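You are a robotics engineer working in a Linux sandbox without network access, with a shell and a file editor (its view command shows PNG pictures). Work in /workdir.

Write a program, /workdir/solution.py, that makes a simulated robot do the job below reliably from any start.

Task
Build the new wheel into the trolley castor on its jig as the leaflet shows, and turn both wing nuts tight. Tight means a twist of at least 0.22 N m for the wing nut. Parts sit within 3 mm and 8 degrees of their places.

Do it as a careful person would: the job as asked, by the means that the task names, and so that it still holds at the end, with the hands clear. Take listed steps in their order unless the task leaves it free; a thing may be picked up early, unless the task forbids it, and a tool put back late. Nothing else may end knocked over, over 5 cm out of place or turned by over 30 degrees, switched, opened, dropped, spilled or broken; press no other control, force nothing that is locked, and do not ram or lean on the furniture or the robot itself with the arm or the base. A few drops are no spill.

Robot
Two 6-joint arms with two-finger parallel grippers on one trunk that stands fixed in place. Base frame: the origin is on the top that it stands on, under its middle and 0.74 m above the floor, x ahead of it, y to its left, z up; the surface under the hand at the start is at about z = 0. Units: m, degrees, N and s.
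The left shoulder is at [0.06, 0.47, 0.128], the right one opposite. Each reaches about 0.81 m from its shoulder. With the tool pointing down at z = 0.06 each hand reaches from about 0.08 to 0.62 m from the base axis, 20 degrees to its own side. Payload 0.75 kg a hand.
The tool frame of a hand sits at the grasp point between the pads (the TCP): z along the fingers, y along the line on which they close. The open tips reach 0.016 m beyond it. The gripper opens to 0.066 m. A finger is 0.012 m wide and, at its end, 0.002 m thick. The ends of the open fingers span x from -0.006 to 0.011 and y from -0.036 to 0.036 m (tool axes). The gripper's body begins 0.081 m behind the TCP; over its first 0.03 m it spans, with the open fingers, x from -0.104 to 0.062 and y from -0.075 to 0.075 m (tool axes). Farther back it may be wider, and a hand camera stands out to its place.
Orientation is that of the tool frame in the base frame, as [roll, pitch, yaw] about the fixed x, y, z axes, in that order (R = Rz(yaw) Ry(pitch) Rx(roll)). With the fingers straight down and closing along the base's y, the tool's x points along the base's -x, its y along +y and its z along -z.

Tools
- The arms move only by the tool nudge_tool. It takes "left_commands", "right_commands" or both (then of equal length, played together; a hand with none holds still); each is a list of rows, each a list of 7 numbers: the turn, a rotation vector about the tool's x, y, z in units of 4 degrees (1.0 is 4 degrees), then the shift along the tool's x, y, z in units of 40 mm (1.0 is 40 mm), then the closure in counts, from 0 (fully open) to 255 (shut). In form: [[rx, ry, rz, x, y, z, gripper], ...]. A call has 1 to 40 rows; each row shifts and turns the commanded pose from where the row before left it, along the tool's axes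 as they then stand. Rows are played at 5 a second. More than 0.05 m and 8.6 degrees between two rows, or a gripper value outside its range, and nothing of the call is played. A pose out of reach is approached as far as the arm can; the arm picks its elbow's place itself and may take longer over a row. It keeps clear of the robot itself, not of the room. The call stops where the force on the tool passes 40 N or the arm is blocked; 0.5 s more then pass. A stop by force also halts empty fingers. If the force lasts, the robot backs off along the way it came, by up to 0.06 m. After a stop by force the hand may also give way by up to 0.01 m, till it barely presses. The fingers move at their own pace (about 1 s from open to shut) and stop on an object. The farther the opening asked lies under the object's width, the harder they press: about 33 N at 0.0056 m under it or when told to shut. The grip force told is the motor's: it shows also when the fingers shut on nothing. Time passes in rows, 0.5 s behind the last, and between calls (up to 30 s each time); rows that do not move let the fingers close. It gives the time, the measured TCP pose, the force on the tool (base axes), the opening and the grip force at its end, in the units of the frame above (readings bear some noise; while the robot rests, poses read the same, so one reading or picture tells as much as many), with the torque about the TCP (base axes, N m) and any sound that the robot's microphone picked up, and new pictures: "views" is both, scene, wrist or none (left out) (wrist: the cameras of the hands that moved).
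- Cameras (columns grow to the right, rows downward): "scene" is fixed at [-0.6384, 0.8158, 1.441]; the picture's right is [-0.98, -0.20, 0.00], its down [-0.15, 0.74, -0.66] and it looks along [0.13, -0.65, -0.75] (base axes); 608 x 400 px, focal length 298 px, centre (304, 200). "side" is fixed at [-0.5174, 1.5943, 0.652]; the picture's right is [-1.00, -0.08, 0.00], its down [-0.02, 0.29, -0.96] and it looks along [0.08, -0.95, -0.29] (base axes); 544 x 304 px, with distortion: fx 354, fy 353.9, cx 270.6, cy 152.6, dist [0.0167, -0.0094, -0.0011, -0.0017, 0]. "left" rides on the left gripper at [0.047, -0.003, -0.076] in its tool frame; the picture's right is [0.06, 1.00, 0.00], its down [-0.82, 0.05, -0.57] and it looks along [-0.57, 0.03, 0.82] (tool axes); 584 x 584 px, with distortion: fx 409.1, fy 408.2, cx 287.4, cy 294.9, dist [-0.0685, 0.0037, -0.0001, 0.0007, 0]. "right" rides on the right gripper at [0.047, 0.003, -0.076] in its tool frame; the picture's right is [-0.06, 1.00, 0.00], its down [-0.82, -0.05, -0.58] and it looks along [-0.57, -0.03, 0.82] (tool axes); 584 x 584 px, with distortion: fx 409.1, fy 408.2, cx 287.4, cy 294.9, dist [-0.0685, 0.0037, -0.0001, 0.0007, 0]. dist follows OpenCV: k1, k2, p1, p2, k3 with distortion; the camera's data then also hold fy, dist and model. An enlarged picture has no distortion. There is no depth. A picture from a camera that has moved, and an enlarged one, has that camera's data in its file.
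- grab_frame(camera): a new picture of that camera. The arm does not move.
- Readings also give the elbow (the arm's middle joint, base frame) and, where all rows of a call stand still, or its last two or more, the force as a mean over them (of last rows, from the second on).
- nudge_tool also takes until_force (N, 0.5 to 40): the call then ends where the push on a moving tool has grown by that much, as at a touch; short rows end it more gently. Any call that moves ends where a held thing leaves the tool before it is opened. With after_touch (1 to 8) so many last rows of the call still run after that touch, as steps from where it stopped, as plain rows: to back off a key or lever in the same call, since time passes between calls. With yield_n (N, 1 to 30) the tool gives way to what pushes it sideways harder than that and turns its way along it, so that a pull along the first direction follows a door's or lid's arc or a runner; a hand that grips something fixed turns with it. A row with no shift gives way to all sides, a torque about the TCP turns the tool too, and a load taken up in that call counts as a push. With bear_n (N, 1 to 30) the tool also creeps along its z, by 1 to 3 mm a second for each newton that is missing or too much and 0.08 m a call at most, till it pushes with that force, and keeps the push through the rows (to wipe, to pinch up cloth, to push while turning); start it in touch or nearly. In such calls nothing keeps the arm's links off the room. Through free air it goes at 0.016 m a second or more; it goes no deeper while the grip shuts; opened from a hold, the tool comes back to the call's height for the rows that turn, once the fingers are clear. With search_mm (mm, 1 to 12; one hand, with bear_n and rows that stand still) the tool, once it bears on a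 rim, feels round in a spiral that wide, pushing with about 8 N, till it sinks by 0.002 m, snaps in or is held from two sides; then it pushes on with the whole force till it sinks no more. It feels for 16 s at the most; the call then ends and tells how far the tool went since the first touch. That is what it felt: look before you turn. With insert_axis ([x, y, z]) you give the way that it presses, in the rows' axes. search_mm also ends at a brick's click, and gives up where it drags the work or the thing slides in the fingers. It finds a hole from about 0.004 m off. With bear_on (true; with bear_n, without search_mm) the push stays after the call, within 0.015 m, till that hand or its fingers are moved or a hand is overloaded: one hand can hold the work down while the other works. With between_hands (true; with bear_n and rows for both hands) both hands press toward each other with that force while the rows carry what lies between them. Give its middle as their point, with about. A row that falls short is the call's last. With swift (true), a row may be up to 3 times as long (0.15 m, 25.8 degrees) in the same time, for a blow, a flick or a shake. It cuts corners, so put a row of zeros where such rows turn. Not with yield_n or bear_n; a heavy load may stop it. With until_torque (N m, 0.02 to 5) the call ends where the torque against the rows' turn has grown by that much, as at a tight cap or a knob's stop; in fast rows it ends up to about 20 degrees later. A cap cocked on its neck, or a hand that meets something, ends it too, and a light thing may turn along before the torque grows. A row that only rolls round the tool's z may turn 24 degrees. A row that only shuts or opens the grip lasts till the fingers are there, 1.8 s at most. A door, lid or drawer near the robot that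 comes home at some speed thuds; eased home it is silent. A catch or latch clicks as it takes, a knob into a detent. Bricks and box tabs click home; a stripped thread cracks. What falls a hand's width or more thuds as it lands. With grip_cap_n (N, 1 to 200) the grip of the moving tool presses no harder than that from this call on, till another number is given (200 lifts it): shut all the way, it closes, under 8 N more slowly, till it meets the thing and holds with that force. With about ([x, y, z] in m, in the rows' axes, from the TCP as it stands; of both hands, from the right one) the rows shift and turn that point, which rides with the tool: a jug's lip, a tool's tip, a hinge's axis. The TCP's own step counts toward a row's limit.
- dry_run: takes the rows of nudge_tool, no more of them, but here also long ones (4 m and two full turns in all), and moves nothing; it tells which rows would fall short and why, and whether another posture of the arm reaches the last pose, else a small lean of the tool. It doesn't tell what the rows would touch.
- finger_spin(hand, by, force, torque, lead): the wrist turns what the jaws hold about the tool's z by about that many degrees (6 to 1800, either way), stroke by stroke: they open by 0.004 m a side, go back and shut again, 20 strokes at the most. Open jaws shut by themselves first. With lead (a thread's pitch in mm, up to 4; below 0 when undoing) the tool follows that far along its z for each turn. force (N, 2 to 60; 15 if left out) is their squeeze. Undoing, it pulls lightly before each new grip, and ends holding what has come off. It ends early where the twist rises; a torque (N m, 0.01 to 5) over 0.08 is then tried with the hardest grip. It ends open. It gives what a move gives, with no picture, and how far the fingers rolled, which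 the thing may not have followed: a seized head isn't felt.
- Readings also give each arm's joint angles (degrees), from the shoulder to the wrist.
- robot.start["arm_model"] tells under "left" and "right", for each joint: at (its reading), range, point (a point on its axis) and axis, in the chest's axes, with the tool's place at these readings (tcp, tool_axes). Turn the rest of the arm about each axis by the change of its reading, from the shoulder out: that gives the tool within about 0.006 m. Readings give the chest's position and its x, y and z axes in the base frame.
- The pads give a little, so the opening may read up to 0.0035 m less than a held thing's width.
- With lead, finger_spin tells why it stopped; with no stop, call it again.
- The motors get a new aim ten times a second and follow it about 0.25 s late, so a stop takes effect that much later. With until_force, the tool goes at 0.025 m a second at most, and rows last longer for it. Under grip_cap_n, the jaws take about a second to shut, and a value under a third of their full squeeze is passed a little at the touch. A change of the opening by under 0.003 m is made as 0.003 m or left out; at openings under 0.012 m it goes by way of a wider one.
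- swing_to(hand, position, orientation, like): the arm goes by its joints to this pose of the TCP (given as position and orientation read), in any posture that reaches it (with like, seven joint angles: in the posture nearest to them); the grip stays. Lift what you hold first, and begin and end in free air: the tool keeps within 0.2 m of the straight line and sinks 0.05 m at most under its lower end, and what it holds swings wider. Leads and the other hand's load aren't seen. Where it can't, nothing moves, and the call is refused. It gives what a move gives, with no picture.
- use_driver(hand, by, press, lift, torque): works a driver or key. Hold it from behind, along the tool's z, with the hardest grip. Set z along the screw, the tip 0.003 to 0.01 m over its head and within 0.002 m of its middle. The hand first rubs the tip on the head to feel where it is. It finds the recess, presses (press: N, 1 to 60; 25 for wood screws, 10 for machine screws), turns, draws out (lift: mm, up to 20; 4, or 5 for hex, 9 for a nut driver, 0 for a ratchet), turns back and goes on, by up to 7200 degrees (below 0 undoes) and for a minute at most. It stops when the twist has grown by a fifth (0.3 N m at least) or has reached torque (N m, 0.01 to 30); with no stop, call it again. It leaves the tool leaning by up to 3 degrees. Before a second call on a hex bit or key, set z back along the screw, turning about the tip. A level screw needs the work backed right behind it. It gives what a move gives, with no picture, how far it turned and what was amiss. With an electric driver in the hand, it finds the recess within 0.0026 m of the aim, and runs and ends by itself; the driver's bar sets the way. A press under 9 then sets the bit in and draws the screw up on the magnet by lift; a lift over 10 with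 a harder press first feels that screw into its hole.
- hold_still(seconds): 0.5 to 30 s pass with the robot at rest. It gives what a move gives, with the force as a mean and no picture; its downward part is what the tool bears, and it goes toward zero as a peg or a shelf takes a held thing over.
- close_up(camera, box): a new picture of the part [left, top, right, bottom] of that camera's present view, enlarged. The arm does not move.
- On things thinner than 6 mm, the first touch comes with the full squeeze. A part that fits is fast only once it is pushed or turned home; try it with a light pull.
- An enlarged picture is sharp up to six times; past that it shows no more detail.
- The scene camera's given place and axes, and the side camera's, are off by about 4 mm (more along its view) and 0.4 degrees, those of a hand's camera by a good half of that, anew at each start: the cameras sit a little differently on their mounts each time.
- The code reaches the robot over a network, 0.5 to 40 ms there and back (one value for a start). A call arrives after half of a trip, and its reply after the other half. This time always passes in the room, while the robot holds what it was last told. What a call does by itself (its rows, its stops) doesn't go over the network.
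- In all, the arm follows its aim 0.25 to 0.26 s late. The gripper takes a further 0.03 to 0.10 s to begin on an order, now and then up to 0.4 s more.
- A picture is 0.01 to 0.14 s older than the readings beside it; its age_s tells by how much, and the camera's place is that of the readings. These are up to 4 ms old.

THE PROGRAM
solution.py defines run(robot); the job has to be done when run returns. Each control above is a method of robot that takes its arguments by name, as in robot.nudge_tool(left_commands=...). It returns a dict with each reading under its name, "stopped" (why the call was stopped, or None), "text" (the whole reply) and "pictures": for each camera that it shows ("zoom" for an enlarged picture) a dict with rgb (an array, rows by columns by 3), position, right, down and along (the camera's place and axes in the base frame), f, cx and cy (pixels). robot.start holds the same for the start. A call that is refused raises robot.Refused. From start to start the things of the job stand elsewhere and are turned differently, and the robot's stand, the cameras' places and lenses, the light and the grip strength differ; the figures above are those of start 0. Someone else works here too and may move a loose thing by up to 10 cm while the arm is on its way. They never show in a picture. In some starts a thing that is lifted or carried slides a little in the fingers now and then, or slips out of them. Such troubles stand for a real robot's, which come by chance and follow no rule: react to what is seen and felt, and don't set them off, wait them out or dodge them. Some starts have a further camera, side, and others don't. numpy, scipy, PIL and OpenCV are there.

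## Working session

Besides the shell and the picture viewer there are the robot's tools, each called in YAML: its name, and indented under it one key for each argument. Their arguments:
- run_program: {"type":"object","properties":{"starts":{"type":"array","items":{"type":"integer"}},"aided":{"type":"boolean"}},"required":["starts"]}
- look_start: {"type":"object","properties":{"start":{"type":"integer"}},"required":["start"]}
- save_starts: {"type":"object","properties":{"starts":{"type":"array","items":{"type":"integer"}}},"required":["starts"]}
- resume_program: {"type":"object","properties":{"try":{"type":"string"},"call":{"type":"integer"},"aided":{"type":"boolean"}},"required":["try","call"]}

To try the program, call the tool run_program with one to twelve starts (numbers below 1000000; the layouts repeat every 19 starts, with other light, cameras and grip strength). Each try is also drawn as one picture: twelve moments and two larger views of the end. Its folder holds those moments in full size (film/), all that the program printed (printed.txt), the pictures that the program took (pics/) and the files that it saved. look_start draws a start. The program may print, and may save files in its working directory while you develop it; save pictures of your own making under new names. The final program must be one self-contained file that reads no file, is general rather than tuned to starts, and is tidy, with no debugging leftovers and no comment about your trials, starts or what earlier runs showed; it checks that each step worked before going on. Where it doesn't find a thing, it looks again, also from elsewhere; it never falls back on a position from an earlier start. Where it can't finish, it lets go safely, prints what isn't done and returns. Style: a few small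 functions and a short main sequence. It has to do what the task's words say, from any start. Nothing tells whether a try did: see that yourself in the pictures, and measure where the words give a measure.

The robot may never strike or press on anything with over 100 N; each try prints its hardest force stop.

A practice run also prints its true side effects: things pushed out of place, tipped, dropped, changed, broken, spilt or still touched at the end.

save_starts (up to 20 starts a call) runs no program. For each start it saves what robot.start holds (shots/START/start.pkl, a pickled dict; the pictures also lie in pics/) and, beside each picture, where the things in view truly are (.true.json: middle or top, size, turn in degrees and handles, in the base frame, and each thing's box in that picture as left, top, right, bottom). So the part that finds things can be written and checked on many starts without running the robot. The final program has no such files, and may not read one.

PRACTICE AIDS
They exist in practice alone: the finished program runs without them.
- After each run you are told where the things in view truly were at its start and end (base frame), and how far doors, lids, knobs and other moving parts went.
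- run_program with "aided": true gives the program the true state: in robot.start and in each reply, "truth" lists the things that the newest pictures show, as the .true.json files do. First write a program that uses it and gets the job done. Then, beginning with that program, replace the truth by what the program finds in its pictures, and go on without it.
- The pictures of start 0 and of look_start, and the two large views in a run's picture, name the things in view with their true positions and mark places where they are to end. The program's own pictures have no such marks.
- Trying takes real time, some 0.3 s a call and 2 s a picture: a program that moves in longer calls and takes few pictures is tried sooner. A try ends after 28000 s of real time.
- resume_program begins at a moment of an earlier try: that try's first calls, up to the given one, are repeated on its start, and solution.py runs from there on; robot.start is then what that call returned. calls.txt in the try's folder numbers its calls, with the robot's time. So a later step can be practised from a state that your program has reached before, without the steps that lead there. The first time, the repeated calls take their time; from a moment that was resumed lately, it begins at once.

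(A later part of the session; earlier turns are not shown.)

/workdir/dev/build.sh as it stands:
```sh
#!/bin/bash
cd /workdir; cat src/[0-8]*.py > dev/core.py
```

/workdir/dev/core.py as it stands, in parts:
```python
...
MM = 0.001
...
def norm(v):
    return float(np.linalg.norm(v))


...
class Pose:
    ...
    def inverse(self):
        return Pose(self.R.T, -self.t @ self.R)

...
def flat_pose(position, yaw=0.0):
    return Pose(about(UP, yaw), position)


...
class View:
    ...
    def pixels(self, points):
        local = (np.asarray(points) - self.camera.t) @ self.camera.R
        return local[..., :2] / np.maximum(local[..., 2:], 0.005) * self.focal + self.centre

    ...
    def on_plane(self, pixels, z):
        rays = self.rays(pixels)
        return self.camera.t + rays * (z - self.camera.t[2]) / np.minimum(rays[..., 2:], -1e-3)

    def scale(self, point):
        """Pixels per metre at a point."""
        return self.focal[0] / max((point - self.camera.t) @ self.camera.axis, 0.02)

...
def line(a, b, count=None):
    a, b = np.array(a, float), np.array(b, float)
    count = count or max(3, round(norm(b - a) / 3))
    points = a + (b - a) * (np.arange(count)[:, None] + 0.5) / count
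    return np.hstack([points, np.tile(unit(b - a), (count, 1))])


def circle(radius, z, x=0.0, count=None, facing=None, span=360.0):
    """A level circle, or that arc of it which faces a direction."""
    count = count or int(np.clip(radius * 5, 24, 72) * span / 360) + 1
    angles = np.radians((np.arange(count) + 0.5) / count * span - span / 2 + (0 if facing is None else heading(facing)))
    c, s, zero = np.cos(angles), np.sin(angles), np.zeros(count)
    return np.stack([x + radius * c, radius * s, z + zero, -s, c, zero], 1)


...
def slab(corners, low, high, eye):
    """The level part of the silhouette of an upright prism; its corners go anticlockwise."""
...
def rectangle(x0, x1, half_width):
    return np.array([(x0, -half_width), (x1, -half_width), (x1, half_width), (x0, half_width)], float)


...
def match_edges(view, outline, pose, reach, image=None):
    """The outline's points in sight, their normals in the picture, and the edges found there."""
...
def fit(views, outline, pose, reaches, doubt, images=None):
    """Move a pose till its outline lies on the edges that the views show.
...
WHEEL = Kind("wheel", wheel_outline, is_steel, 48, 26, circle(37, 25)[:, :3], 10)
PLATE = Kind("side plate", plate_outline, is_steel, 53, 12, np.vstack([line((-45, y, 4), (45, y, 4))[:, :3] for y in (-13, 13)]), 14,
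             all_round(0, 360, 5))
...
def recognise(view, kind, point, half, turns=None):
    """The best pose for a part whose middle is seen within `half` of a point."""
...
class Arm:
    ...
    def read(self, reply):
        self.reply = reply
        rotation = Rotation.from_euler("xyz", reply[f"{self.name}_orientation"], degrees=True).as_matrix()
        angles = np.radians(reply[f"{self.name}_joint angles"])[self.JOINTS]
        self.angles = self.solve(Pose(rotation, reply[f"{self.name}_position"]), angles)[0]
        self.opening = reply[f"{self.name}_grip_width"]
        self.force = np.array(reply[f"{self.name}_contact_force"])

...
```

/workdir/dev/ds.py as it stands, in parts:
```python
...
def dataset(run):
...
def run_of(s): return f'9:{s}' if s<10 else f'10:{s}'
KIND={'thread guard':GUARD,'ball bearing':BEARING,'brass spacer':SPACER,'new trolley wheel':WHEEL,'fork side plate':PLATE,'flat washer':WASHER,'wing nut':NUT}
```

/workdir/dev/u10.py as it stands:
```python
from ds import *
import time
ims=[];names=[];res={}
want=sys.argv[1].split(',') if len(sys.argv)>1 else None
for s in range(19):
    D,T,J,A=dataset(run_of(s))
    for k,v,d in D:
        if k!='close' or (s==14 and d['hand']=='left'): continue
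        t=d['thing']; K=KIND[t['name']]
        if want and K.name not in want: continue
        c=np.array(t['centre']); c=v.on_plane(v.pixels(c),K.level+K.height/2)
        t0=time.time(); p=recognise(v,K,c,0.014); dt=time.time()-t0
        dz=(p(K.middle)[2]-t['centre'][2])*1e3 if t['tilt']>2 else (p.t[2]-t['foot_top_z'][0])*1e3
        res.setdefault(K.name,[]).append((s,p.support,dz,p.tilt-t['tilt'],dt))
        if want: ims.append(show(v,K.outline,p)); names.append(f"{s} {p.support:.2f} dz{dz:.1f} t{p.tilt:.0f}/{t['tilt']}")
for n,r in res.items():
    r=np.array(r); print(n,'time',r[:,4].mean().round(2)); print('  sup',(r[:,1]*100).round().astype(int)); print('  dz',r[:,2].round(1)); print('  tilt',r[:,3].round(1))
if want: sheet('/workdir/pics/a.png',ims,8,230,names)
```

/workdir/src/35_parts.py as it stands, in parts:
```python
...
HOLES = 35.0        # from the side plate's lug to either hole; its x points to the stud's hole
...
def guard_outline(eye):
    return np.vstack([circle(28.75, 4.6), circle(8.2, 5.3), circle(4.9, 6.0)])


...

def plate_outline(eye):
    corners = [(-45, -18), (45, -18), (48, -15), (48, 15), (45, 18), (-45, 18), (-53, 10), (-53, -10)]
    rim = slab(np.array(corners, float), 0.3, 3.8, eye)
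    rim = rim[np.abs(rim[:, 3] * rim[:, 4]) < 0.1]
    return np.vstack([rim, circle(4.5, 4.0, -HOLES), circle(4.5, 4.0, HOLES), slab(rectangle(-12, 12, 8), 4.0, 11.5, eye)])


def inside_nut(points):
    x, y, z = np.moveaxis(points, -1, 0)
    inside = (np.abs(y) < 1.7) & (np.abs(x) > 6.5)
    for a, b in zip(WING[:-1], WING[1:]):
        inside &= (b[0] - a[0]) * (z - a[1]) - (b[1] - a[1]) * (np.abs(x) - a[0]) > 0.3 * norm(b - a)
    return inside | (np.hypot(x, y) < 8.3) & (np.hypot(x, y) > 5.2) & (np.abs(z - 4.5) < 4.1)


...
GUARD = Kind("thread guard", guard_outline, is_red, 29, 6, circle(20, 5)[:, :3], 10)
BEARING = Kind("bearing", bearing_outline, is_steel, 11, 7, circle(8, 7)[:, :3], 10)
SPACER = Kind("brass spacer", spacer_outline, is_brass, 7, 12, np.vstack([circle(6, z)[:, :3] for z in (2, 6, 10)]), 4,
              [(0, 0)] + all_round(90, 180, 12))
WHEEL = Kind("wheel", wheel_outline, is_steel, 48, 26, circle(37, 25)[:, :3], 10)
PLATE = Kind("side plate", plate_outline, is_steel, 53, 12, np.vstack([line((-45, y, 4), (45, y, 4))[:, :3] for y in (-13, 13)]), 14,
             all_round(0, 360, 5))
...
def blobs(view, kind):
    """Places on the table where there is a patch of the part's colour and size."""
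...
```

```bash
cd /workdir/dev; cat > u14.py <<'E'
from ds import *
def make(P):
    x0,x1,w,zt,zb,rh,lx,ly,lz,hx=P
    def ol(eye):
        rim=slab(np.array([(-x0+8,-w),(x1-3,-w),(x1,-w+3),(x1,w-3),(x1-3,w),(-x0+8,w),(-x0,w-8),(-x0,-w+8)]),zb,zt,eye)
        rim=rim[np.abs(rim[:,3]*rim[:,4])<0.1]
        return np.vstack([rim,circle(rh,zt,-hx),circle(rh,zt,hx),slab(rectangle(-lx,lx,ly),lz,lz,eye)])
    return ol
P=np.array([53,48,18,4,4,4.5,11.3,7.3,12,35.]); V=[]
for s in range(19):
    D=dataset(run_of(s))[0]
    for k,v,d in D:
        if k=='close' and d['thing']['name']=='new trolley wheel':
            t=d['thing']; p=recognise(v,WHEEL,np.array(t['centre']),0.014); dz=p(WHEEL.middle)[2]-t['centre'][2]
    for k,v,d in D:
        if k=='close' and d['thing']['name']=='fork side plate':
            t=d['thing']; p=recognise(v,PLATE,np.array(t['centre']),0.014)
            ray=p.t-v.camera.t; V.append([v,flat_pose(v.camera.t+ray*(0.020+dz-v.camera.t[2])/ray[2],p.yaw)])
def cost():
    c=0
    for v,p in V:
        sc=v.scale(p.t)*MM; _,_,_,off,st=match_edges(v,make(P),p,0.8*sc)
        c+=np.mean(np.exp(-(off/sc/0.2)**2)*np.clip(st/0.08,0,1))
    return c/len(V)
for it in range(4):
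    for e in V: e[1]=fit([e[0]],make(P),e[1],(1.5,1,0.6,0.5),(3,3,0.02,0.02,0.02,2))
    best=cost()
    for ix in (0,1,2,4,5,6,7,8,9):
        for d in (0.4,-0.4,0.1,-0.1):
            for _ in range(5):
                P[ix]+=d; c=cost()
                if c>best+5e-4: best=c
                else: P[ix]-=d; break
    print(best,P.round(2))
R=[fit([v],make(P),p,(1.5,1,0.6,0.5),(10,10,10,6,6,10)) for v,p in V]
print(np.array([[(q.t-p.t)[2]*1e3,q.tilt,q.support] for q,(v,p) in zip(R,V)]).round(2).T)
E
python3 u14.py
```

```text
0.6955549166581542 [52.9 47.3 18.   4.   4.3  4.4 11.2  7.8 12.1 34.9]
0.714422966971099 [52.9 47.4 18.   4.   4.7  4.4 11.2  7.8 12.1 34.8]
0.7372172232308547 [52.8 47.4 18.   4.   4.8  4.4 11.2  7.8 12.5 34.8]
0.7496802114823714 [52.8 47.5 18.   4.   4.8  4.4 11.2  7.7 12.6 34.7]
[[-0.27  0.31 -0.28 -0.41 -1.04 -0.04  0.   -0.74 -0.77 -0.49  0.09  0.03 -0.61  0.59 -0.14 -1.08 -0.1  -2.55  0.66]
 [ 0.16  0.95  0.49  0.24  0.96  0.16  0.4   0.28  0.19  0.67  0.31  0.4   0.36  0.58  0.34  0.12  0.22  1.12  0.35]
 [ 0.96  0.83  0.93  0.94  0.84  0.96  0.94  0.97  0.96  0.93  0.98  0.97  0.96  0.92  0.93  0.96  0.96  0.84  0.99]]
```

```bash
cd /workdir; python3 - <<'E'
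s=open('src/35_parts.py').read()
a=s.index('def plate_outline'); b=s.index('def inside_nut')
s=s[:a]+'''def plate_outline(eye):
    edges = [line((-44, y, 3), (44, y, 3)) for y in (-18.1, 18.1)] + [line((x, -10, 3), (x, 10, 3)) for x in (-53, 47.8)]
    edges += [circle(4.45, 3.0, x) for x in (-HOLES, HOLES)] + [slab(rectangle(-11.3, 11.3, 7.8), 11.6, 11.6, eye)]
    return np.vstack(edges)


'''+s[b:]
s=s.replace("[circle(28.75, 4.6), circle(8.2, 5.3), circle(4.9, 6.0)]","[circle(28.9, 4.3), circle(8.2, 5.5), circle(4.2, 5.2)]")
s=s.replace("line((-45, y, 4), (45, y, 4))","line((-45, y, 3), (45, y, 3))")
open('src/35_parts.py','w').write(s)
E
dev/build.sh; cd dev; python3 u10.py "thread guard,side plate"; cat > u15.py <<'E'
from ds import *
import time
stat={n:[[],[],[]] for n in KIND}; t0=time.time(); nv=0
for s in range(19):
    D,T,J,A=dataset(run_of(s))
    best={}
    for k,v,d in D:
        if k!='survey' or (s==14 and d['hand']=='left'): continue
        nv+=1
        for n,K in KIND.items():
            if (d['hand']=='left')!=(K in(GUARD,BEARING,SPACER)): continue
            for b in blobs(v,K):
                if np.all(np.abs(J.inverse()(b)[:2])<[0.125,0.065]): continue
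                p=recognise(v,K,b,0.3*K.radius+0.005)
                if p is None: continue
                c=v.on_plane(v.pixels(p(K.middle)),0.015)
                m=[i for i,t in enumerate(T) if t['name']==n and norm(v.on_plane(v.pixels(np.array(t['centre'])),0.015)-c)<0.014]
                if m: best[m[0]]=max(best.get(m[0],0),p.support); stat[n][2].append(p.support)
                elif p.support>0.5:
                    o=min(T,key=lambda t:norm(np.array(t['centre'])-c)); stat[n][1].append((s,round(p.support,2),round(p(K.middle)[2]*1e3),o['name'].split()[-1]))
    for i,t in enumerate(T):
        if t['name'] in KIND and not(s==14 and t['centre'][1]>0): stat[t['name']][0].append((round(best.get(i,0),2),s))
print((time.time()-t0)/nv)
for n,(a,b,c) in stat.items(): print(n,'worst',sorted(a)[:5],'pct',np.percentile(c,[5,25,50]).round(2),'\n   false',len(b),sorted(b,key=lambda x:-x[1])[:8])
E
python3 u15.py
```

```text
thread guard time 0.02
  sup [89 74 81 78 72 80 81 84 84 85 83 88 89 85 84 89 86 90]
  dz [-0.3  0.3  0.5 -0.1  0.5 -0.1  0.1 -1.9 -0.3 -0.9  0.5 -0.2 -1.4  0.4 -1.3  1.1 -1.6 -3.4]
  tilt [0.1 0.9 0.2 0.9 0.5 0.3 0.5 0.4 0.5 0.6 0.1 0.6 0.6 0.1 0.4 0.3 0.6 0.8]
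side plate time 0.19
  sup [100  86  87  88  83  91  90  96  96  91  99  94  96  91  99  97  89  85  98]
  dz [ 0.5  0.8 -0.6 -0.9 -1.8  0.4  0.3 -0.  -0.8 -0.4  0.5  0.2 -0.1  2.9  0.5 -1.2 -0.  -1.9  1.5]
  tilt [0.3 0.8 0.5 0.6 0.7 0.9 0.9 0.3 0.2 1.3 0.3 0.7 0.3 0.9 0.2 0.3 0.4 0.3 0.4]
1.8960125059694857
thread guard worst [(0.66, 17), (0.67, 5), (0.68, 2), (0.69, 0), (0.69, 13)] pct [0.6  0.66 0.69] 
   false 0 []
ball bearing worst [(0.6, 2), (0.6, 5), (0.6, 13), (0.6, 16), (0.6, 18)] pct [0.54 0.6  0.74] 
   false 2 [(11, 0.53, 12, 'washer'), (4, 0.5, 14, 'washer')]
brass spacer worst [(0.68, 7), (0.69, 9), (0.7, 5), (0.7, 18), (0.76, 10)] pct [0.61 0.66 0.74] 
   false 0 []
new trolley wheel worst [(0.79, 17), (0.8, 3), (0.8, 7), (0.8, 18), (0.81, 2)] pct [0.36 0.76 0.8 ] 
   false 0 []
fork side plate worst [(0.84, 6), (0.84, 18), (0.86, 15), (0.87, 9), (0.87, 16)] pct [0.6  0.84 0.87] 
   false 16 [(6, 1.0, 20, 'nut'), (17, 0.64, 22, 'plate'), (1, 0.61, 22, 'wheel'), (2, 0.59, 18, 'wheel'), (17, 0.59, 13, 'wheel'), (2, 0.58, 15, 'wheel'), (10, 0.58, 19, 'wheel'), (3, 0.57, 22, 'plate')]
flat washer worst [(0.87, 18), (0.89, 9), (0.92, 4), (0.92, 18), (0.94, 1)] pct [0.89 0.91 0.96] 
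   false 12 [(17, 0.62, 13, 'nut'), (5, 0.61, 18, 'nut'), (11, 0.55, 12, 'nut'), (9, 0.54, 16, 'nut'), (18, 0.54, 8, 'nut'), (6, 0.53, 16, 'nut'), (4, 0.52, 13, 'plate'), (4, 0.52, 13, 'nut')]
wing nut worst [(0, 3), (0, 11), (0, 15), (0, 16), (0.42, 1)] pct [0.43 0.64 0.72] 
   false 221 [(1, 0.75, 14, 'wheel'), (7, 0.73, 13, 'wheel'), (7, 0.69, 14, 'wheel'), (0, 0.68, 16, 'wheel'), (13, 0.67, 14, 'wheel'), (7, 0.66, 8, 'board'), (8, 0.66, 14, 'wheel'), (0, 0.65, 8, 'board')]
```

```bash
cd /workdir; wc -l src/*.py dev/*.py exp/*.py; ls runs | head -50
```

```text
    94 src/10_base.py
   206 src/20_view.py
    47 src/30_jig.py
   144 src/35_parts.py
   210 src/40_arm.py
   131 src/50_calib.py
   832 dev/core.py
    22 dev/ds.py
    66 dev/dv.py
    67 dev/ef.py
    34 dev/hook.py
    25 dev/kin.py
    25 dev/lib0.py
    17 dev/sheet.py
    28 dev/t1.py
    15 dev/t10.py
    14 dev/t11.py
    11 dev/t12.py
    20 dev/t2.py
    61 dev/t3.py
    16 dev/t4.py
    13 dev/t5.py
     8 dev/t6.py
    72 dev/t7.py
    16 dev/t8.py
    29 dev/t9.py
    14 dev/u1.py
    18 dev/u10.py
    20 dev/u11.py
    25 dev/u12.py
    15 dev/u13.py
    36 dev/u14.py
    24 dev/u15.py
    14 dev/u2.py
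    31 dev/u3.py
    13 dev/u4.py
    16 dev/u5.py
    24 dev/u6.py
    15 dev/u7.py
     8 dev/u8.py
    27 dev/u9.py
    18 exp/e1.py
    36 exp/e2.py
  2577 total
002_start0
003_start0
004_start0
005_start13
005_start2
005_start9
006_start2
006_start28
007_start0
008_start0
009_start0
009_start1
009_start2
009_start3
009_start4
009_start5
009_start6
009_start7
009_start8
009_start9
010_start10
010_start11
010_start12
010_start13
010_start14
010_start15
010_start16
010_start17
010_start18
```

```bash
cd /workdir; cat src/00*.py 2>/dev/null; cat src/10_base.py src/20_view.py
```

```text
import cv2
import numpy as np
from scipy.optimize import least_squares
from scipy.spatial.transform import Rotation

MM = 0.001
X, Y, UP = np.eye(3)
DOWN = np.diag([-1.0, 1.0, -1.0])


# ---------------------------------------------------------------- geometry

def turn(vector):
    """Rotation matrix of a rotation vector."""
    return cv2.Rodrigues(np.asarray(vector, float))[0]


def turn_of(matrix):
    """Rotation vector of a rotation matrix."""
    return Rotation.from_matrix(matrix).as_rotvec()


def about(axis, degrees):
    return turn(np.radians(degrees) * axis)


def unit(v):
    return v / np.maximum(np.linalg.norm(v, axis=-1, keepdims=True), 1e-12)


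def norm(v):
    return float(np.linalg.norm(v))


def heading(v):
    return float(np.degrees(np.arctan2(v[1], v[0])))


def wrap(degrees, period=360.0):
    return (degrees + period / 2) % period - period / 2


def align(a, b):
    """The least rotation that takes direction a to direction b."""
    axis = np.cross(a, b)
    return turn(unit(axis) * np.arctan2(norm(axis), a @ b))


class Pose:
    """A rigid transform; called with points, it carries them along."""

    def __init__(self, R=np.eye(3), t=(0, 0, 0)):
        self.R, self.t = np.array(R, float), np.array(t, float)

    def __call__(self, points):
        return np.asarray(points) @ self.R.T + self.t

    def __matmul__(self, other):
        return Pose(self.R @ other.R, self(other.t))

    def inverse(self):
        return Pose(self.R.T, -self.t @ self.R)

    def moved(self, shift):
        return Pose(self.R, self.t + shift)

    def nudged(self, step):
        return Pose(turn(step[3:]) @ self.R, self.t + step[:3])

    def step_to(self, other):
        return np.r_[other.t - self.t, turn_of(other.R @ self.R.T)]

    @property
    def axis(self):
        return self.R[:, 2]

    @property
    def yaw(self):
        return heading(self.R[:, 0])

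    @property
    def tilt(self):
        return float(np.degrees(np.arccos(np.clip(self.R[2, 2], -1, 1))))


def flat_pose(position, yaw=0.0):
    return Pose(about(UP, yaw), position)


def squared_up(matrix):
    u, _, v = np.linalg.svd(np.array(matrix, float))
    return u @ v


# ---------------------------------------------------------------- pictures

# Two convex bodies that cover a finger and its carriage (mm, tool axes, y from the pad outward).
FINGER_BODIES = (
    [(9.5, 0, 15.7), (-0.9, 0, 15.7), (9.5, 2, 15.7), (-25, 6, -50), (22, 30, -50), (22, 1, -50)],
    [(32, 2, -50), (32, 50, -50), (20, 2, -62), (20, 50, -62), (0, 3, -50)])


class View:
    """A picture, freed of distortion, and the pose of its camera.

    `warmth` and `green` tell how much a pixel's colour differs from `neutral`, that of the table.
    """

    def __init__(self, picture, camera, neutral=(0.0, 0.0)):
        rgb = picture["rgb"]
        self.camera = camera
        self.focal = np.array([picture["f"], picture.get("fy", picture["f"])])
        self.centre = np.array([picture["cx"], picture["cy"]], float)
        if "dist" in picture:
            K = np.array([[self.focal[0], 0, self.centre[0]], [0, self.focal[1], self.centre[1]], [0, 0, 1]])
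            rgb = cv2.undistort(rgb, K, np.array(picture["dist"], float))
        self.rgb = cv2.GaussianBlur(rgb.astype(np.float32), (0, 0), 0.8)
        self.tone = np.sqrt(self.rgb / max(np.percentile(self.rgb, 80), 40) + 0.03)
        red, green, blue = np.log(self.rgb + 6).transpose(2, 0, 1)
        self.warmth, self.green = red - blue - float(neutral[0]), green - (red + blue) / 2 - float(neutral[1])
        self.free = np.zeros(rgb.shape[:2], np.uint8)
        self.free[3:-3, 3:-3] = 1

    def pixels(self, points):
        local = (np.asarray(points) - self.camera.t) @ self.camera.R
        return local[..., :2] / np.maximum(local[..., 2:], 0.005) * self.focal + self.centre

    def rays(self, pixels):
        flat = (np.asarray(pixels, float) - self.centre) / self.focal
        return np.concatenate([flat, np.ones(flat.shape[:-1] + (1,))], -1) @ self.camera.R.T

    def on_plane(self, pixels, z):
        rays = self.rays(pixels)
        return self.camera.t + rays * (z - self.camera.t[2]) / np.minimum(rays[..., 2:], -1e-3)

    def scale(self, point):
        """Pixels per metre at a point."""
        return self.focal[0] / max((point - self.camera.t) @ self.camera.axis, 0.02)

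    def hide(self, points, margin=1.0 * MM):
        """Leave out what the convex body round these points covers."""
        hull = cv2.convexHull(np.clip(self.pixels(points), -2e4, 2e4).round().astype(np.int32))
        cv2.fillConvexPoly(self.free, hull, 0)
        cv2.polylines(self.free, [hull], True, 0, int(2 * margin * self.scale(points[0])) + 2)

    def hide_fingers(self, tool, opening):
        for side in (-1, 1):
            for body in FINGER_BODIES:
                self.hide(tool((np.array(body) * MM + [0, opening / 2, 0]) * [1, side, 1]))

    def sample(self, image, pixels):
        pixels = np.asarray(pixels, np.float32)
        return cv2.remap(image, pixels[..., 0], pixels[..., 1], cv2.INTER_LINEAR)

    def shows(self, points):
        return self.sample(self.free, self.pixels(points).reshape(-1, 1, 2))[:, 0] > 0


def plan_grid(centre, half, step):
    """Points of a level square round a centre: rows go along x, columns along y."""
    ticks = np.arange(-round(half / step), round(half / step) + 1) * step
    return np.stack(np.meshgrid(ticks, ticks, [0.0], indexing="ij"), -1)[:, :, 0] + centre


# ---------------------------------------------------------------- outlines and their fit
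# An outline is a function of the eye's place in a thing's own frame. It returns the edges seen
# from there as rows of point and tangent, in mm.

def line(a, b, count=None):
    a, b = np.array(a, float), np.array(b, float)
    count = count or max(3, round(norm(b - a) / 3))
    points = a + (b - a) * (np.arange(count)[:, None] + 0.5) / count
    return np.hstack([points, np.tile(unit(b - a), (count, 1))])


def circle(radius, z, x=0.0, count=None, facing=None, span=360.0):
    """A level circle, or that arc of it which faces a direction."""
    count = count or int(np.clip(radius * 5, 24, 72) * span / 360) + 1
    angles = np.radians((np.arange(count) + 0.5) / count * span - span / 2 + (0 if facing is None else heading(facing)))
    c, s, zero = np.cos(angles), np.sin(angles), np.zeros(count)
    return np.stack([x + radius * c, radius * s, z + zero, -s, c, zero], 1)


def flanks(radius, low, high, eye, x=0.0, count=6):
    """The two lines along which an upright cylinder's wall turns out of sight."""
    to_eye = eye[:2] - [x, 0]
    spread = np.degrees(np.arccos(min(radius / norm(to_eye), 0.9)))
    feet = [radius * about(UP, heading(to_eye) + side * spread)[:, 0] + [x, 0, 0] for side in (-1, 1)]
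    return np.vstack([line(foot + low * UP, foot + high * UP, count) for foot in feet])


def slab(corners, low, high, eye):
    """The level part of the silhouette of an upright prism; its corners go anticlockwise."""
    edges = []
    for a, b in zip(corners, np.roll(corners, -1, 0)):
        faces_eye = (b[1] - a[1]) * (eye[0] - a[0]) - (b[0] - a[0]) * (eye[1] - a[1]) > 0
        z = low if faces_eye else high
        edges.append(line([*a, z], [*b, z])[1:-1])
    return np.vstack(edges)


def rectangle(x0, x1, half_width):
    return np.array([(x0, -half_width), (x1, -half_width), (x1, half_width), (x0, half_width)], float)


def edge_offsets(view, pixels, normals, reach, image=None):
    """Along each normal: where the best edge lies, and how strong it is.

    With an image of one channel, only edges count at which that channel falls along the normal.
    """
    steps = np.arange(-np.ceil(reach) - 2, np.ceil(reach) + 2.1, 0.5)
    scan = pixels[:, None] + steps[:, None] * normals[:, None]
    across = normals[:, None, ::-1] * [1.2, -1.2]
    profile = sum(view.sample(view.tone if image is None else image, scan + k * across) for k in (-1, 0, 1)) / 3
    slope = profile[:, :-4] - profile[:, 4:]
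    if image is None:
        slope = np.linalg.norm(slope, axis=2)
    before, middle, after = slope[:, :-2], slope[:, 1:-1], slope[:, 2:]
    steps = steps[3:-3]
    peaks = (middle >= before) & (middle > after) & (view.sample(view.free, scan[:, 3:-3]) > 0)
    merit = np.where(peaks, np.sqrt(np.maximum(middle, 0)) * (1 - 0.6 * (steps / (reach + 1)) ** 2), 0)
    best = np.arange(len(pixels)), merit.argmax(1)
    bend = np.minimum(before[best] - 2 * middle[best] + after[best], -1e-6)
    return steps[best[1]] + 0.25 * (before[best] - after[best]) / bend, middle[best] * (merit[best] > 0)


def match_edges(view, outline, pose, reach, image=None):
    """The outline's points in sight, their normals in the picture, and the edges found there."""
    edges = outline(pose.inverse()(view.camera.t) / MM) * MM
    edges = edges[view.shows(pose(edges[:, :3]))]
    if len(edges) == 0:
        return np.zeros((0, 3)), np.zeros((0, 2)), np.zeros((0, 2)), np.zeros(0), np.zeros(0)
    pixels = view.pixels(pose(edges[:, :3]))
    normals = unit(view.pixels(pose(edges[:, :3] + 0.1 * edges[:, 3:])) - pixels)[:, ::-1] * [-1, 1]
    offsets, strength = edge_offsets(view, pixels, normals, reach, image)
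    return edges[:, :3], normals, pixels + offsets[:, None] * normals, offsets, strength


def fit(views, outline, pose, reaches, doubt, images=None):
    """Move a pose till its outline lies on the edges that the views show.

    reaches: how far to look for edges in each round (mm). doubt: how far off the given pose may
    be, as three shifts (mm) and three turns (degrees). The result also carries `support`, the
    share of the outline in sight that lies on an edge, and `seen`, the number of such points.
    """
    first, prior = pose, np.diag(1 / (np.array(doubt) * ([MM] * 3 + [np.pi / 180] * 3)) ** 2)
    for reach in reaches:
        spans = [max(reach * MM * view.scale(pose.t), 1.5) for view in views]
        matches = [match_edges(view, outline, pose, span, images and images[i])
                   for i, (view, span) in enumerate(zip(views, spans))]
        for _ in range(4):
            hessian, gradient = prior.copy(), prior @ pose.step_to(first)
            for view, span, (points, normals, found, _, strength) in zip(views, spans, matches):
                placed = pose(points)
                miss = ((found - view.pixels(placed)) * normals).sum(1)
                by_shift = np.stack([((view.pixels(placed + 1e-5 * axis) - view.pixels(placed)) * normals).sum(1)
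                                     for axis in np.eye(3)], 1) / 1e-5
                jacobian = np.hstack([by_shift, np.cross(placed - pose.t, by_shift)])
                width = max(span / 3, 0.5)
                weight = np.clip(strength / 0.06 - 0.3, 0, 1) / (1 + (miss / width) ** 2) / (2 * width) ** 2
                hessian += jacobian.T @ (weight[:, None] * jacobian)
                gradient += jacobian.T @ (weight * miss)
            pose = pose.nudged(np.linalg.solve(hessian, gradient))
    hits = []
    for i, view in enumerate(views):
        near = max(0.2 * MM * view.scale(pose.t), 0.8)
        _, _, _, offsets, strength = match_edges(view, outline, pose, 2 * near, images and images[i])
        hits += list((np.abs(offsets) < near) & (strength > 0.03))
    pose.seen, pose.support = int(np.sum(hits)), float(np.sum(hits) / max(len(hits), 12))
    pose.information = hessian - prior
    return pose


def match(view, outline, poses, half, step):
    """Shift each pose level by up to `half` to where its outline fits best; the best `score` comes first."""
    centre = np.mean([pose.t for pose in poses], 0)
    stencils = []
    for pose in poses:
        edges = outline(pose.inverse()(view.camera.t) / MM) * MM
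        points, ahead = (view.on_plane(view.pixels(pose(edges[:, :3] + k * edges[:, 3:])), centre[2]) for k in (0, 0.1))
        stencils.append((np.round((points - centre)[:, :2] / step).astype(int), unit((ahead - points)[:, :2])))
    rim, size = max(np.abs(cells).max() for cells, _ in stencils), 2 * round(half / step) + 1
    pixels = view.pixels(plan_grid(centre, (size // 2 + rim) * step, step))
    spread = 0.5 * step * view.scale(centre)
    plan = view.sample(cv2.GaussianBlur(view.tone, (0, 0), spread) if spread > 0.8 else view.tone, pixels)
    gx, gy = (cv2.Sobel(plan, cv2.CV_32F, 1 - axis, axis) / 8 for axis in (1, 0))
    power = (gx * gx + gy * gy).sum(2) + 0.012 ** 2
    free = cv2.erode(view.sample(view.free, pixels), np.ones((3, 3)))
    across, slant = (gy * gy - gx * gx).sum(2) / power * free, (-2 * gx * gy).sum(2) / power * free
    found = []
    for pose, (cells, tangents) in zip(poses, stencils):
        score = np.zeros((size, size), np.float32)
        for (i, j), (c, s) in zip(cells + rim, tangents.tolist()):
            score += (c * c - s * s) * across[i:i + size, j:j + size] + 2 * c * s * slant[i:i + size, j:j + size]
        at = np.unravel_index(score.argmax(), score.shape)
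        found.append(pose.moved(np.r_[np.array(at) - size // 2, 0] * step))
        found[-1].score = score[at] / len(cells)
    return sorted(found, key=lambda pose: -pose.score)
```

```bash
cd /workdir; cat src/30_jig.py src/35_parts.py
```

```text
# ---------------------------------------------------------------- the jig

AXLE, STUD, TIP = -60.0, 10.0, 82.0


def jig_base(eye):
    return slab(rectangle(-109.7, 109.7, 49.7), 0.3, 12.0, eye)


def jig_outline(eye):
    edges = [jig_base(eye), circle(3, TIP, AXLE), circle(3, TIP, STUD)]
    edges.append(line((-69, -17.8, 22.2 if eye[1] < -18 else 24), (-20, -17.8, 22.2 if eye[1] < -18 else 24)))
    edges.append(line((-69, 17.8, 22.2 if eye[1] > 18 else 24), (-20, 17.8, 22.2 if eye[1] > 18 else 24)))
    if np.hypot(eye[0] - AXLE, eye[1]) > 40:
        edges.append(flanks(3.87, 40, 64, eye, AXLE))
    return np.vstack(edges)


def blueness(view):
    return np.clip(-view.warmth, 0.15, 0.6) * 1.6


def jig_guess(view):
    """Where a blue slab of the jig's size lies best in the view."""
    step = 4 * MM
    grid = plan_grid(np.array([0.25, view.camera.t[1], 12 * MM]), 0.32, step)
    pixels = view.pixels(grid)
    blue = view.sample(view.free * ((view.warmth < -0.42) * 2 - 1).astype(np.float32), pixels)
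    spots = plan_grid(np.zeros(3), 0.14, step) / MM
    best = (0, None)
    for yaw in range(0, 180, 4):
        x, y, _ = np.abs(spots @ about(UP, yaw)).transpose(2, 0, 1)
        beyond = np.maximum(x - 110, y - 50)
        pattern = (beyond < -2) * ((y > 22) | (x > 85)) * 1.0 - 0.7 * (beyond > 4) * (beyond < 20)
        score = cv2.filter2D(blue, -1, pattern.astype(np.float32), borderType=cv2.BORDER_CONSTANT)
        at = np.unravel_index(score.argmax(), score.shape)
        if score[at] > best[0]:
            best = (score[at], flat_pose(grid[at] * [1, 1, 0], yaw))
    return best[1]


def fit_jig(views, pose, rough=True):
    if rough:
        pose = fit(views[:1], jig_base, pose, (14, 9, 5, 2.5), (20, 20, 10, 5, 5, 10), [blueness(views[0])])
    return fit(views, jig_outline, pose, (2.5, 1.5, 0.8, 0.5), (8, 8, 5, 3, 3, 3))


# ---------------------------------------------------------------- the parts
# Each part's own frame stands in the middle of its foot, with z up its bore.

WING = np.array([(8.8, 2.1), (11.7, 2.1), (18.8, 12.3), (17.4, 17.6), (15.6, 18.9), (12.3, 18.9), (10.3, 17.6), (6.5, 9.8)])
HOLES = 35.0        # from the side plate's lug to either hole; its x points to the stud's hole


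def tube(eye, radius, height, rings):
    """A round body: the rings on the face that is seen, its wall's flanks, and its other end."""
    flip = eye[2] < height / 2
    side, rise = norm(eye[:2]), (-eye[2] if flip else eye[2] - height)
    span = 2 * np.degrees(np.arccos(min(radius / side, 1)))
    wall = height * (side - radius) / norm(eye)
    edges = [circle(ring, height) for ring in rings] if rise > 0 else [circle(radius - 0.4, height, facing=eye, span=span)]
    if wall > 2.5:
        edges += [circle(radius - 0.3, 0.2, facing=eye, span=span), flanks(radius, 0.8, height - 0.8, eye, count=int(wall / 1.3))]
    edges = np.vstack(edges)
    if flip:
        edges[:, 2] = height - edges[:, 2]
    return edges


def guard_outline(eye):
    return np.vstack([circle(28.9, 4.3), circle(8.2, 5.5), circle(4.2, 5.2)])


def bearing_outline(eye):
    return tube(eye, 10.95, 7.0, (9.52, 6.22))


def spacer_outline(eye):
    return tube(eye, 6.95, 12.0, (6.41, 4.95))


def washer_outline(eye):
    return tube(eye, 11.0, 2.0, (10.6, 4.72))


def wheel_outline(eye):
    return np.vstack([circle(ring, 26.0) for ring in (38.83, 35.19, 15.65, 12.3)])


def plate_outline(eye):
    edges = [line((-44, y, 3), (44, y, 3)) for y in (-18.1, 18.1)] + [line((x, -10, 3), (x, 10, 3)) for x in (-53, 47.8)]
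    edges += [circle(4.45, 3.0, x) for x in (-HOLES, HOLES)] + [slab(rectangle(-11.3, 11.3, 7.8), 11.6, 11.6, eye)]
    return np.vstack(edges)


def inside_nut(points):
    x, y, z = np.moveaxis(points, -1, 0)
    inside = (np.abs(y) < 1.7) & (np.abs(x) > 6.5)
    for a, b in zip(WING[:-1], WING[1:]):
        inside &= (b[0] - a[0]) * (z - a[1]) - (b[1] - a[1]) * (np.abs(x) - a[0]) > 0.3 * norm(b - a)
    return inside | (np.hypot(x, y) < 8.3) & (np.hypot(x, y) > 5.2) & (np.abs(z - 4.5) < 4.1)


def nut_outline(eye):
    edges = [tube(eye, 8.9, 9.0, (8.57, 4.93))]
    for a, b in zip(WING[:-1], WING[1:]):
        for side in (-1, 1):
            wall_seen = (b[1] - a[1]) * (side * eye[0] - a[0]) - (b[0] - a[0]) * (eye[2] - a[1]) > 0
            for y in (-1.9, 1.9):
                if wall_seen or y * (eye[1] - y) > 0:
                    edges.append(line((side * a[0], y, a[1]), (side * b[0], y, b[1]), max(1, round(norm(b - a) / 1.6))))
    edges = np.vstack(edges)
    rays = edges[:, None, :3] + np.arange(1, 25, 1.2)[:, None] * unit(eye - edges[:, None, :3])
    return edges[~inside_nut(rays).any(1)]


def is_steel(view):
    return (view.warmth < -0.09) & (view.warmth > -0.42) | (view.rgb.min(2) > 235)


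def is_red(view):
    return (view.warmth > 0.3) & (view.green < -0.15)


def is_brass(view):
    return (view.warmth > 0.28) & (view.green > 0.1)


class Kind:
    """What is known of one kind of part (mm)."""

    def __init__(self, name, outline, colour, radius, height, face, level, turns=((0, 0),)):
        self.name, self.outline, self.colour = name, outline, colour
        self.radius, self.height = radius * MM, height * MM
        self.middle = UP * self.height / 2
        self.face = face * MM           # points of its surface that show its colour
        self.level = level * MM         # about how high its foot lies in store
        self.turns = [about(UP, yaw) @ about(X, tilt) for yaw, tilt in turns]     # the ways in which it can lie


def all_round(tilt, period, step):
    return [(yaw, tilt) for yaw in range(0, period, step)]


GUARD = Kind("thread guard", guard_outline, is_red, 29, 6, circle(20, 5)[:, :3], 10)
BEARING = Kind("bearing", bearing_outline, is_steel, 11, 7, circle(8, 7)[:, :3], 10)
SPACER = Kind("brass spacer", spacer_outline, is_brass, 7, 12, np.vstack([circle(6, z)[:, :3] for z in (2, 6, 10)]), 4,
              [(0, 0)] + all_round(90, 180, 12))
WHEEL = Kind("wheel", wheel_outline, is_steel, 48, 26, circle(37, 25)[:, :3], 10)
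PLATE = Kind("side plate", plate_outline, is_steel, 53, 12, np.vstack([line((-45, y, 3), (45, y, 3))[:, :3] for y in (-13, 13)]), 14,
             all_round(0, 360, 5))
WASHER = Kind("washer", washer_outline, is_steel, 11, 2, circle(8, 2)[:, :3], 12)
NUT = Kind("wing nut", nut_outline, is_steel, 19, 20, np.vstack([circle(6.5, 6)[:, :3], line((10, 0, 8), (15, 0, 17), 8)[:, :3], line((-10, 0, 8), (-15, 0, 17), 8)[:, :3]]), 3,
           all_round(0, 180, 10) + all_round(90, 360, 12) + all_round(122, 360, 12) + all_round(150, 360, 12))


def refine(views, kind, pose, doubt=(10, 10, 10, 6, 6, 10), start=1.0):
    """Fit a part's pose closely. Its `support` also asks for the part's colour."""
    grain = 1 / (MM * views[0].scale(pose.t))
    size = start * kind.radius / MM / 12
    pose = fit(views, kind.outline, pose, [max(size * k, 2 * grain, 0.25) for k in (1.5, 1, 0.6, 0.35, 0.2)], doubt)
    face = pose(kind.face)
    face = face[views[0].shows(face)]
    if len(face) < 5 or views[0].sample(kind.colour(views[0]).astype(np.float32), views[0].pixels(face)[:, None]).mean() < 0.6:
        pose.support = 0.0
    return pose


def recognise(view, kind, point, half, turns=None):
    """The best pose for a part whose middle is seen within `half` of a point."""
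    poses = [Pose(R, point - R @ kind.middle) for R in turns or kind.turns]
    step = max(min(kind.radius, 0.014 + kind.radius / 5) / 22, 0.8 / view.scale(point))
    poses = match(view, kind.outline, poses, half, step)
    poses = [refine([view], kind, pose) for pose in poses[:4] if pose.score > 0.75 * poses[0].score]
    return max(poses, key=lambda pose: pose.support, default=None)


def blobs(view, kind):
    """Places on the table where there is a patch of the part's colour and size."""
    step = 2 * MM
    grid = plan_grid(np.r_[view.camera.t[:2], kind.level + kind.height / 2], 0.36, step)
    pixels = view.pixels(grid)
    near = (norm(view.camera.t[2]) * 1.0 > np.linalg.norm((grid - view.camera.t)[..., :2], axis=2)) & (grid[..., 0] < 0.45)
    colour = view.sample((kind.colour(view) * view.free).astype(np.float32), pixels) * near
    width = min(kind.radius, 0.008 + kind.radius / 2) / step
    inner, outer = (cv2.GaussianBlur(colour, (0, 0), k * width) for k in (0.6, 1.6))
    score = inner - outer
    peaks = np.argwhere((score == cv2.dilate(score, np.ones((7, 7)))) & (score > 0.1))
    return [grid[tuple(at)] for at in sorted(peaks, key=lambda at: -score[tuple(at)])[:8]]
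```

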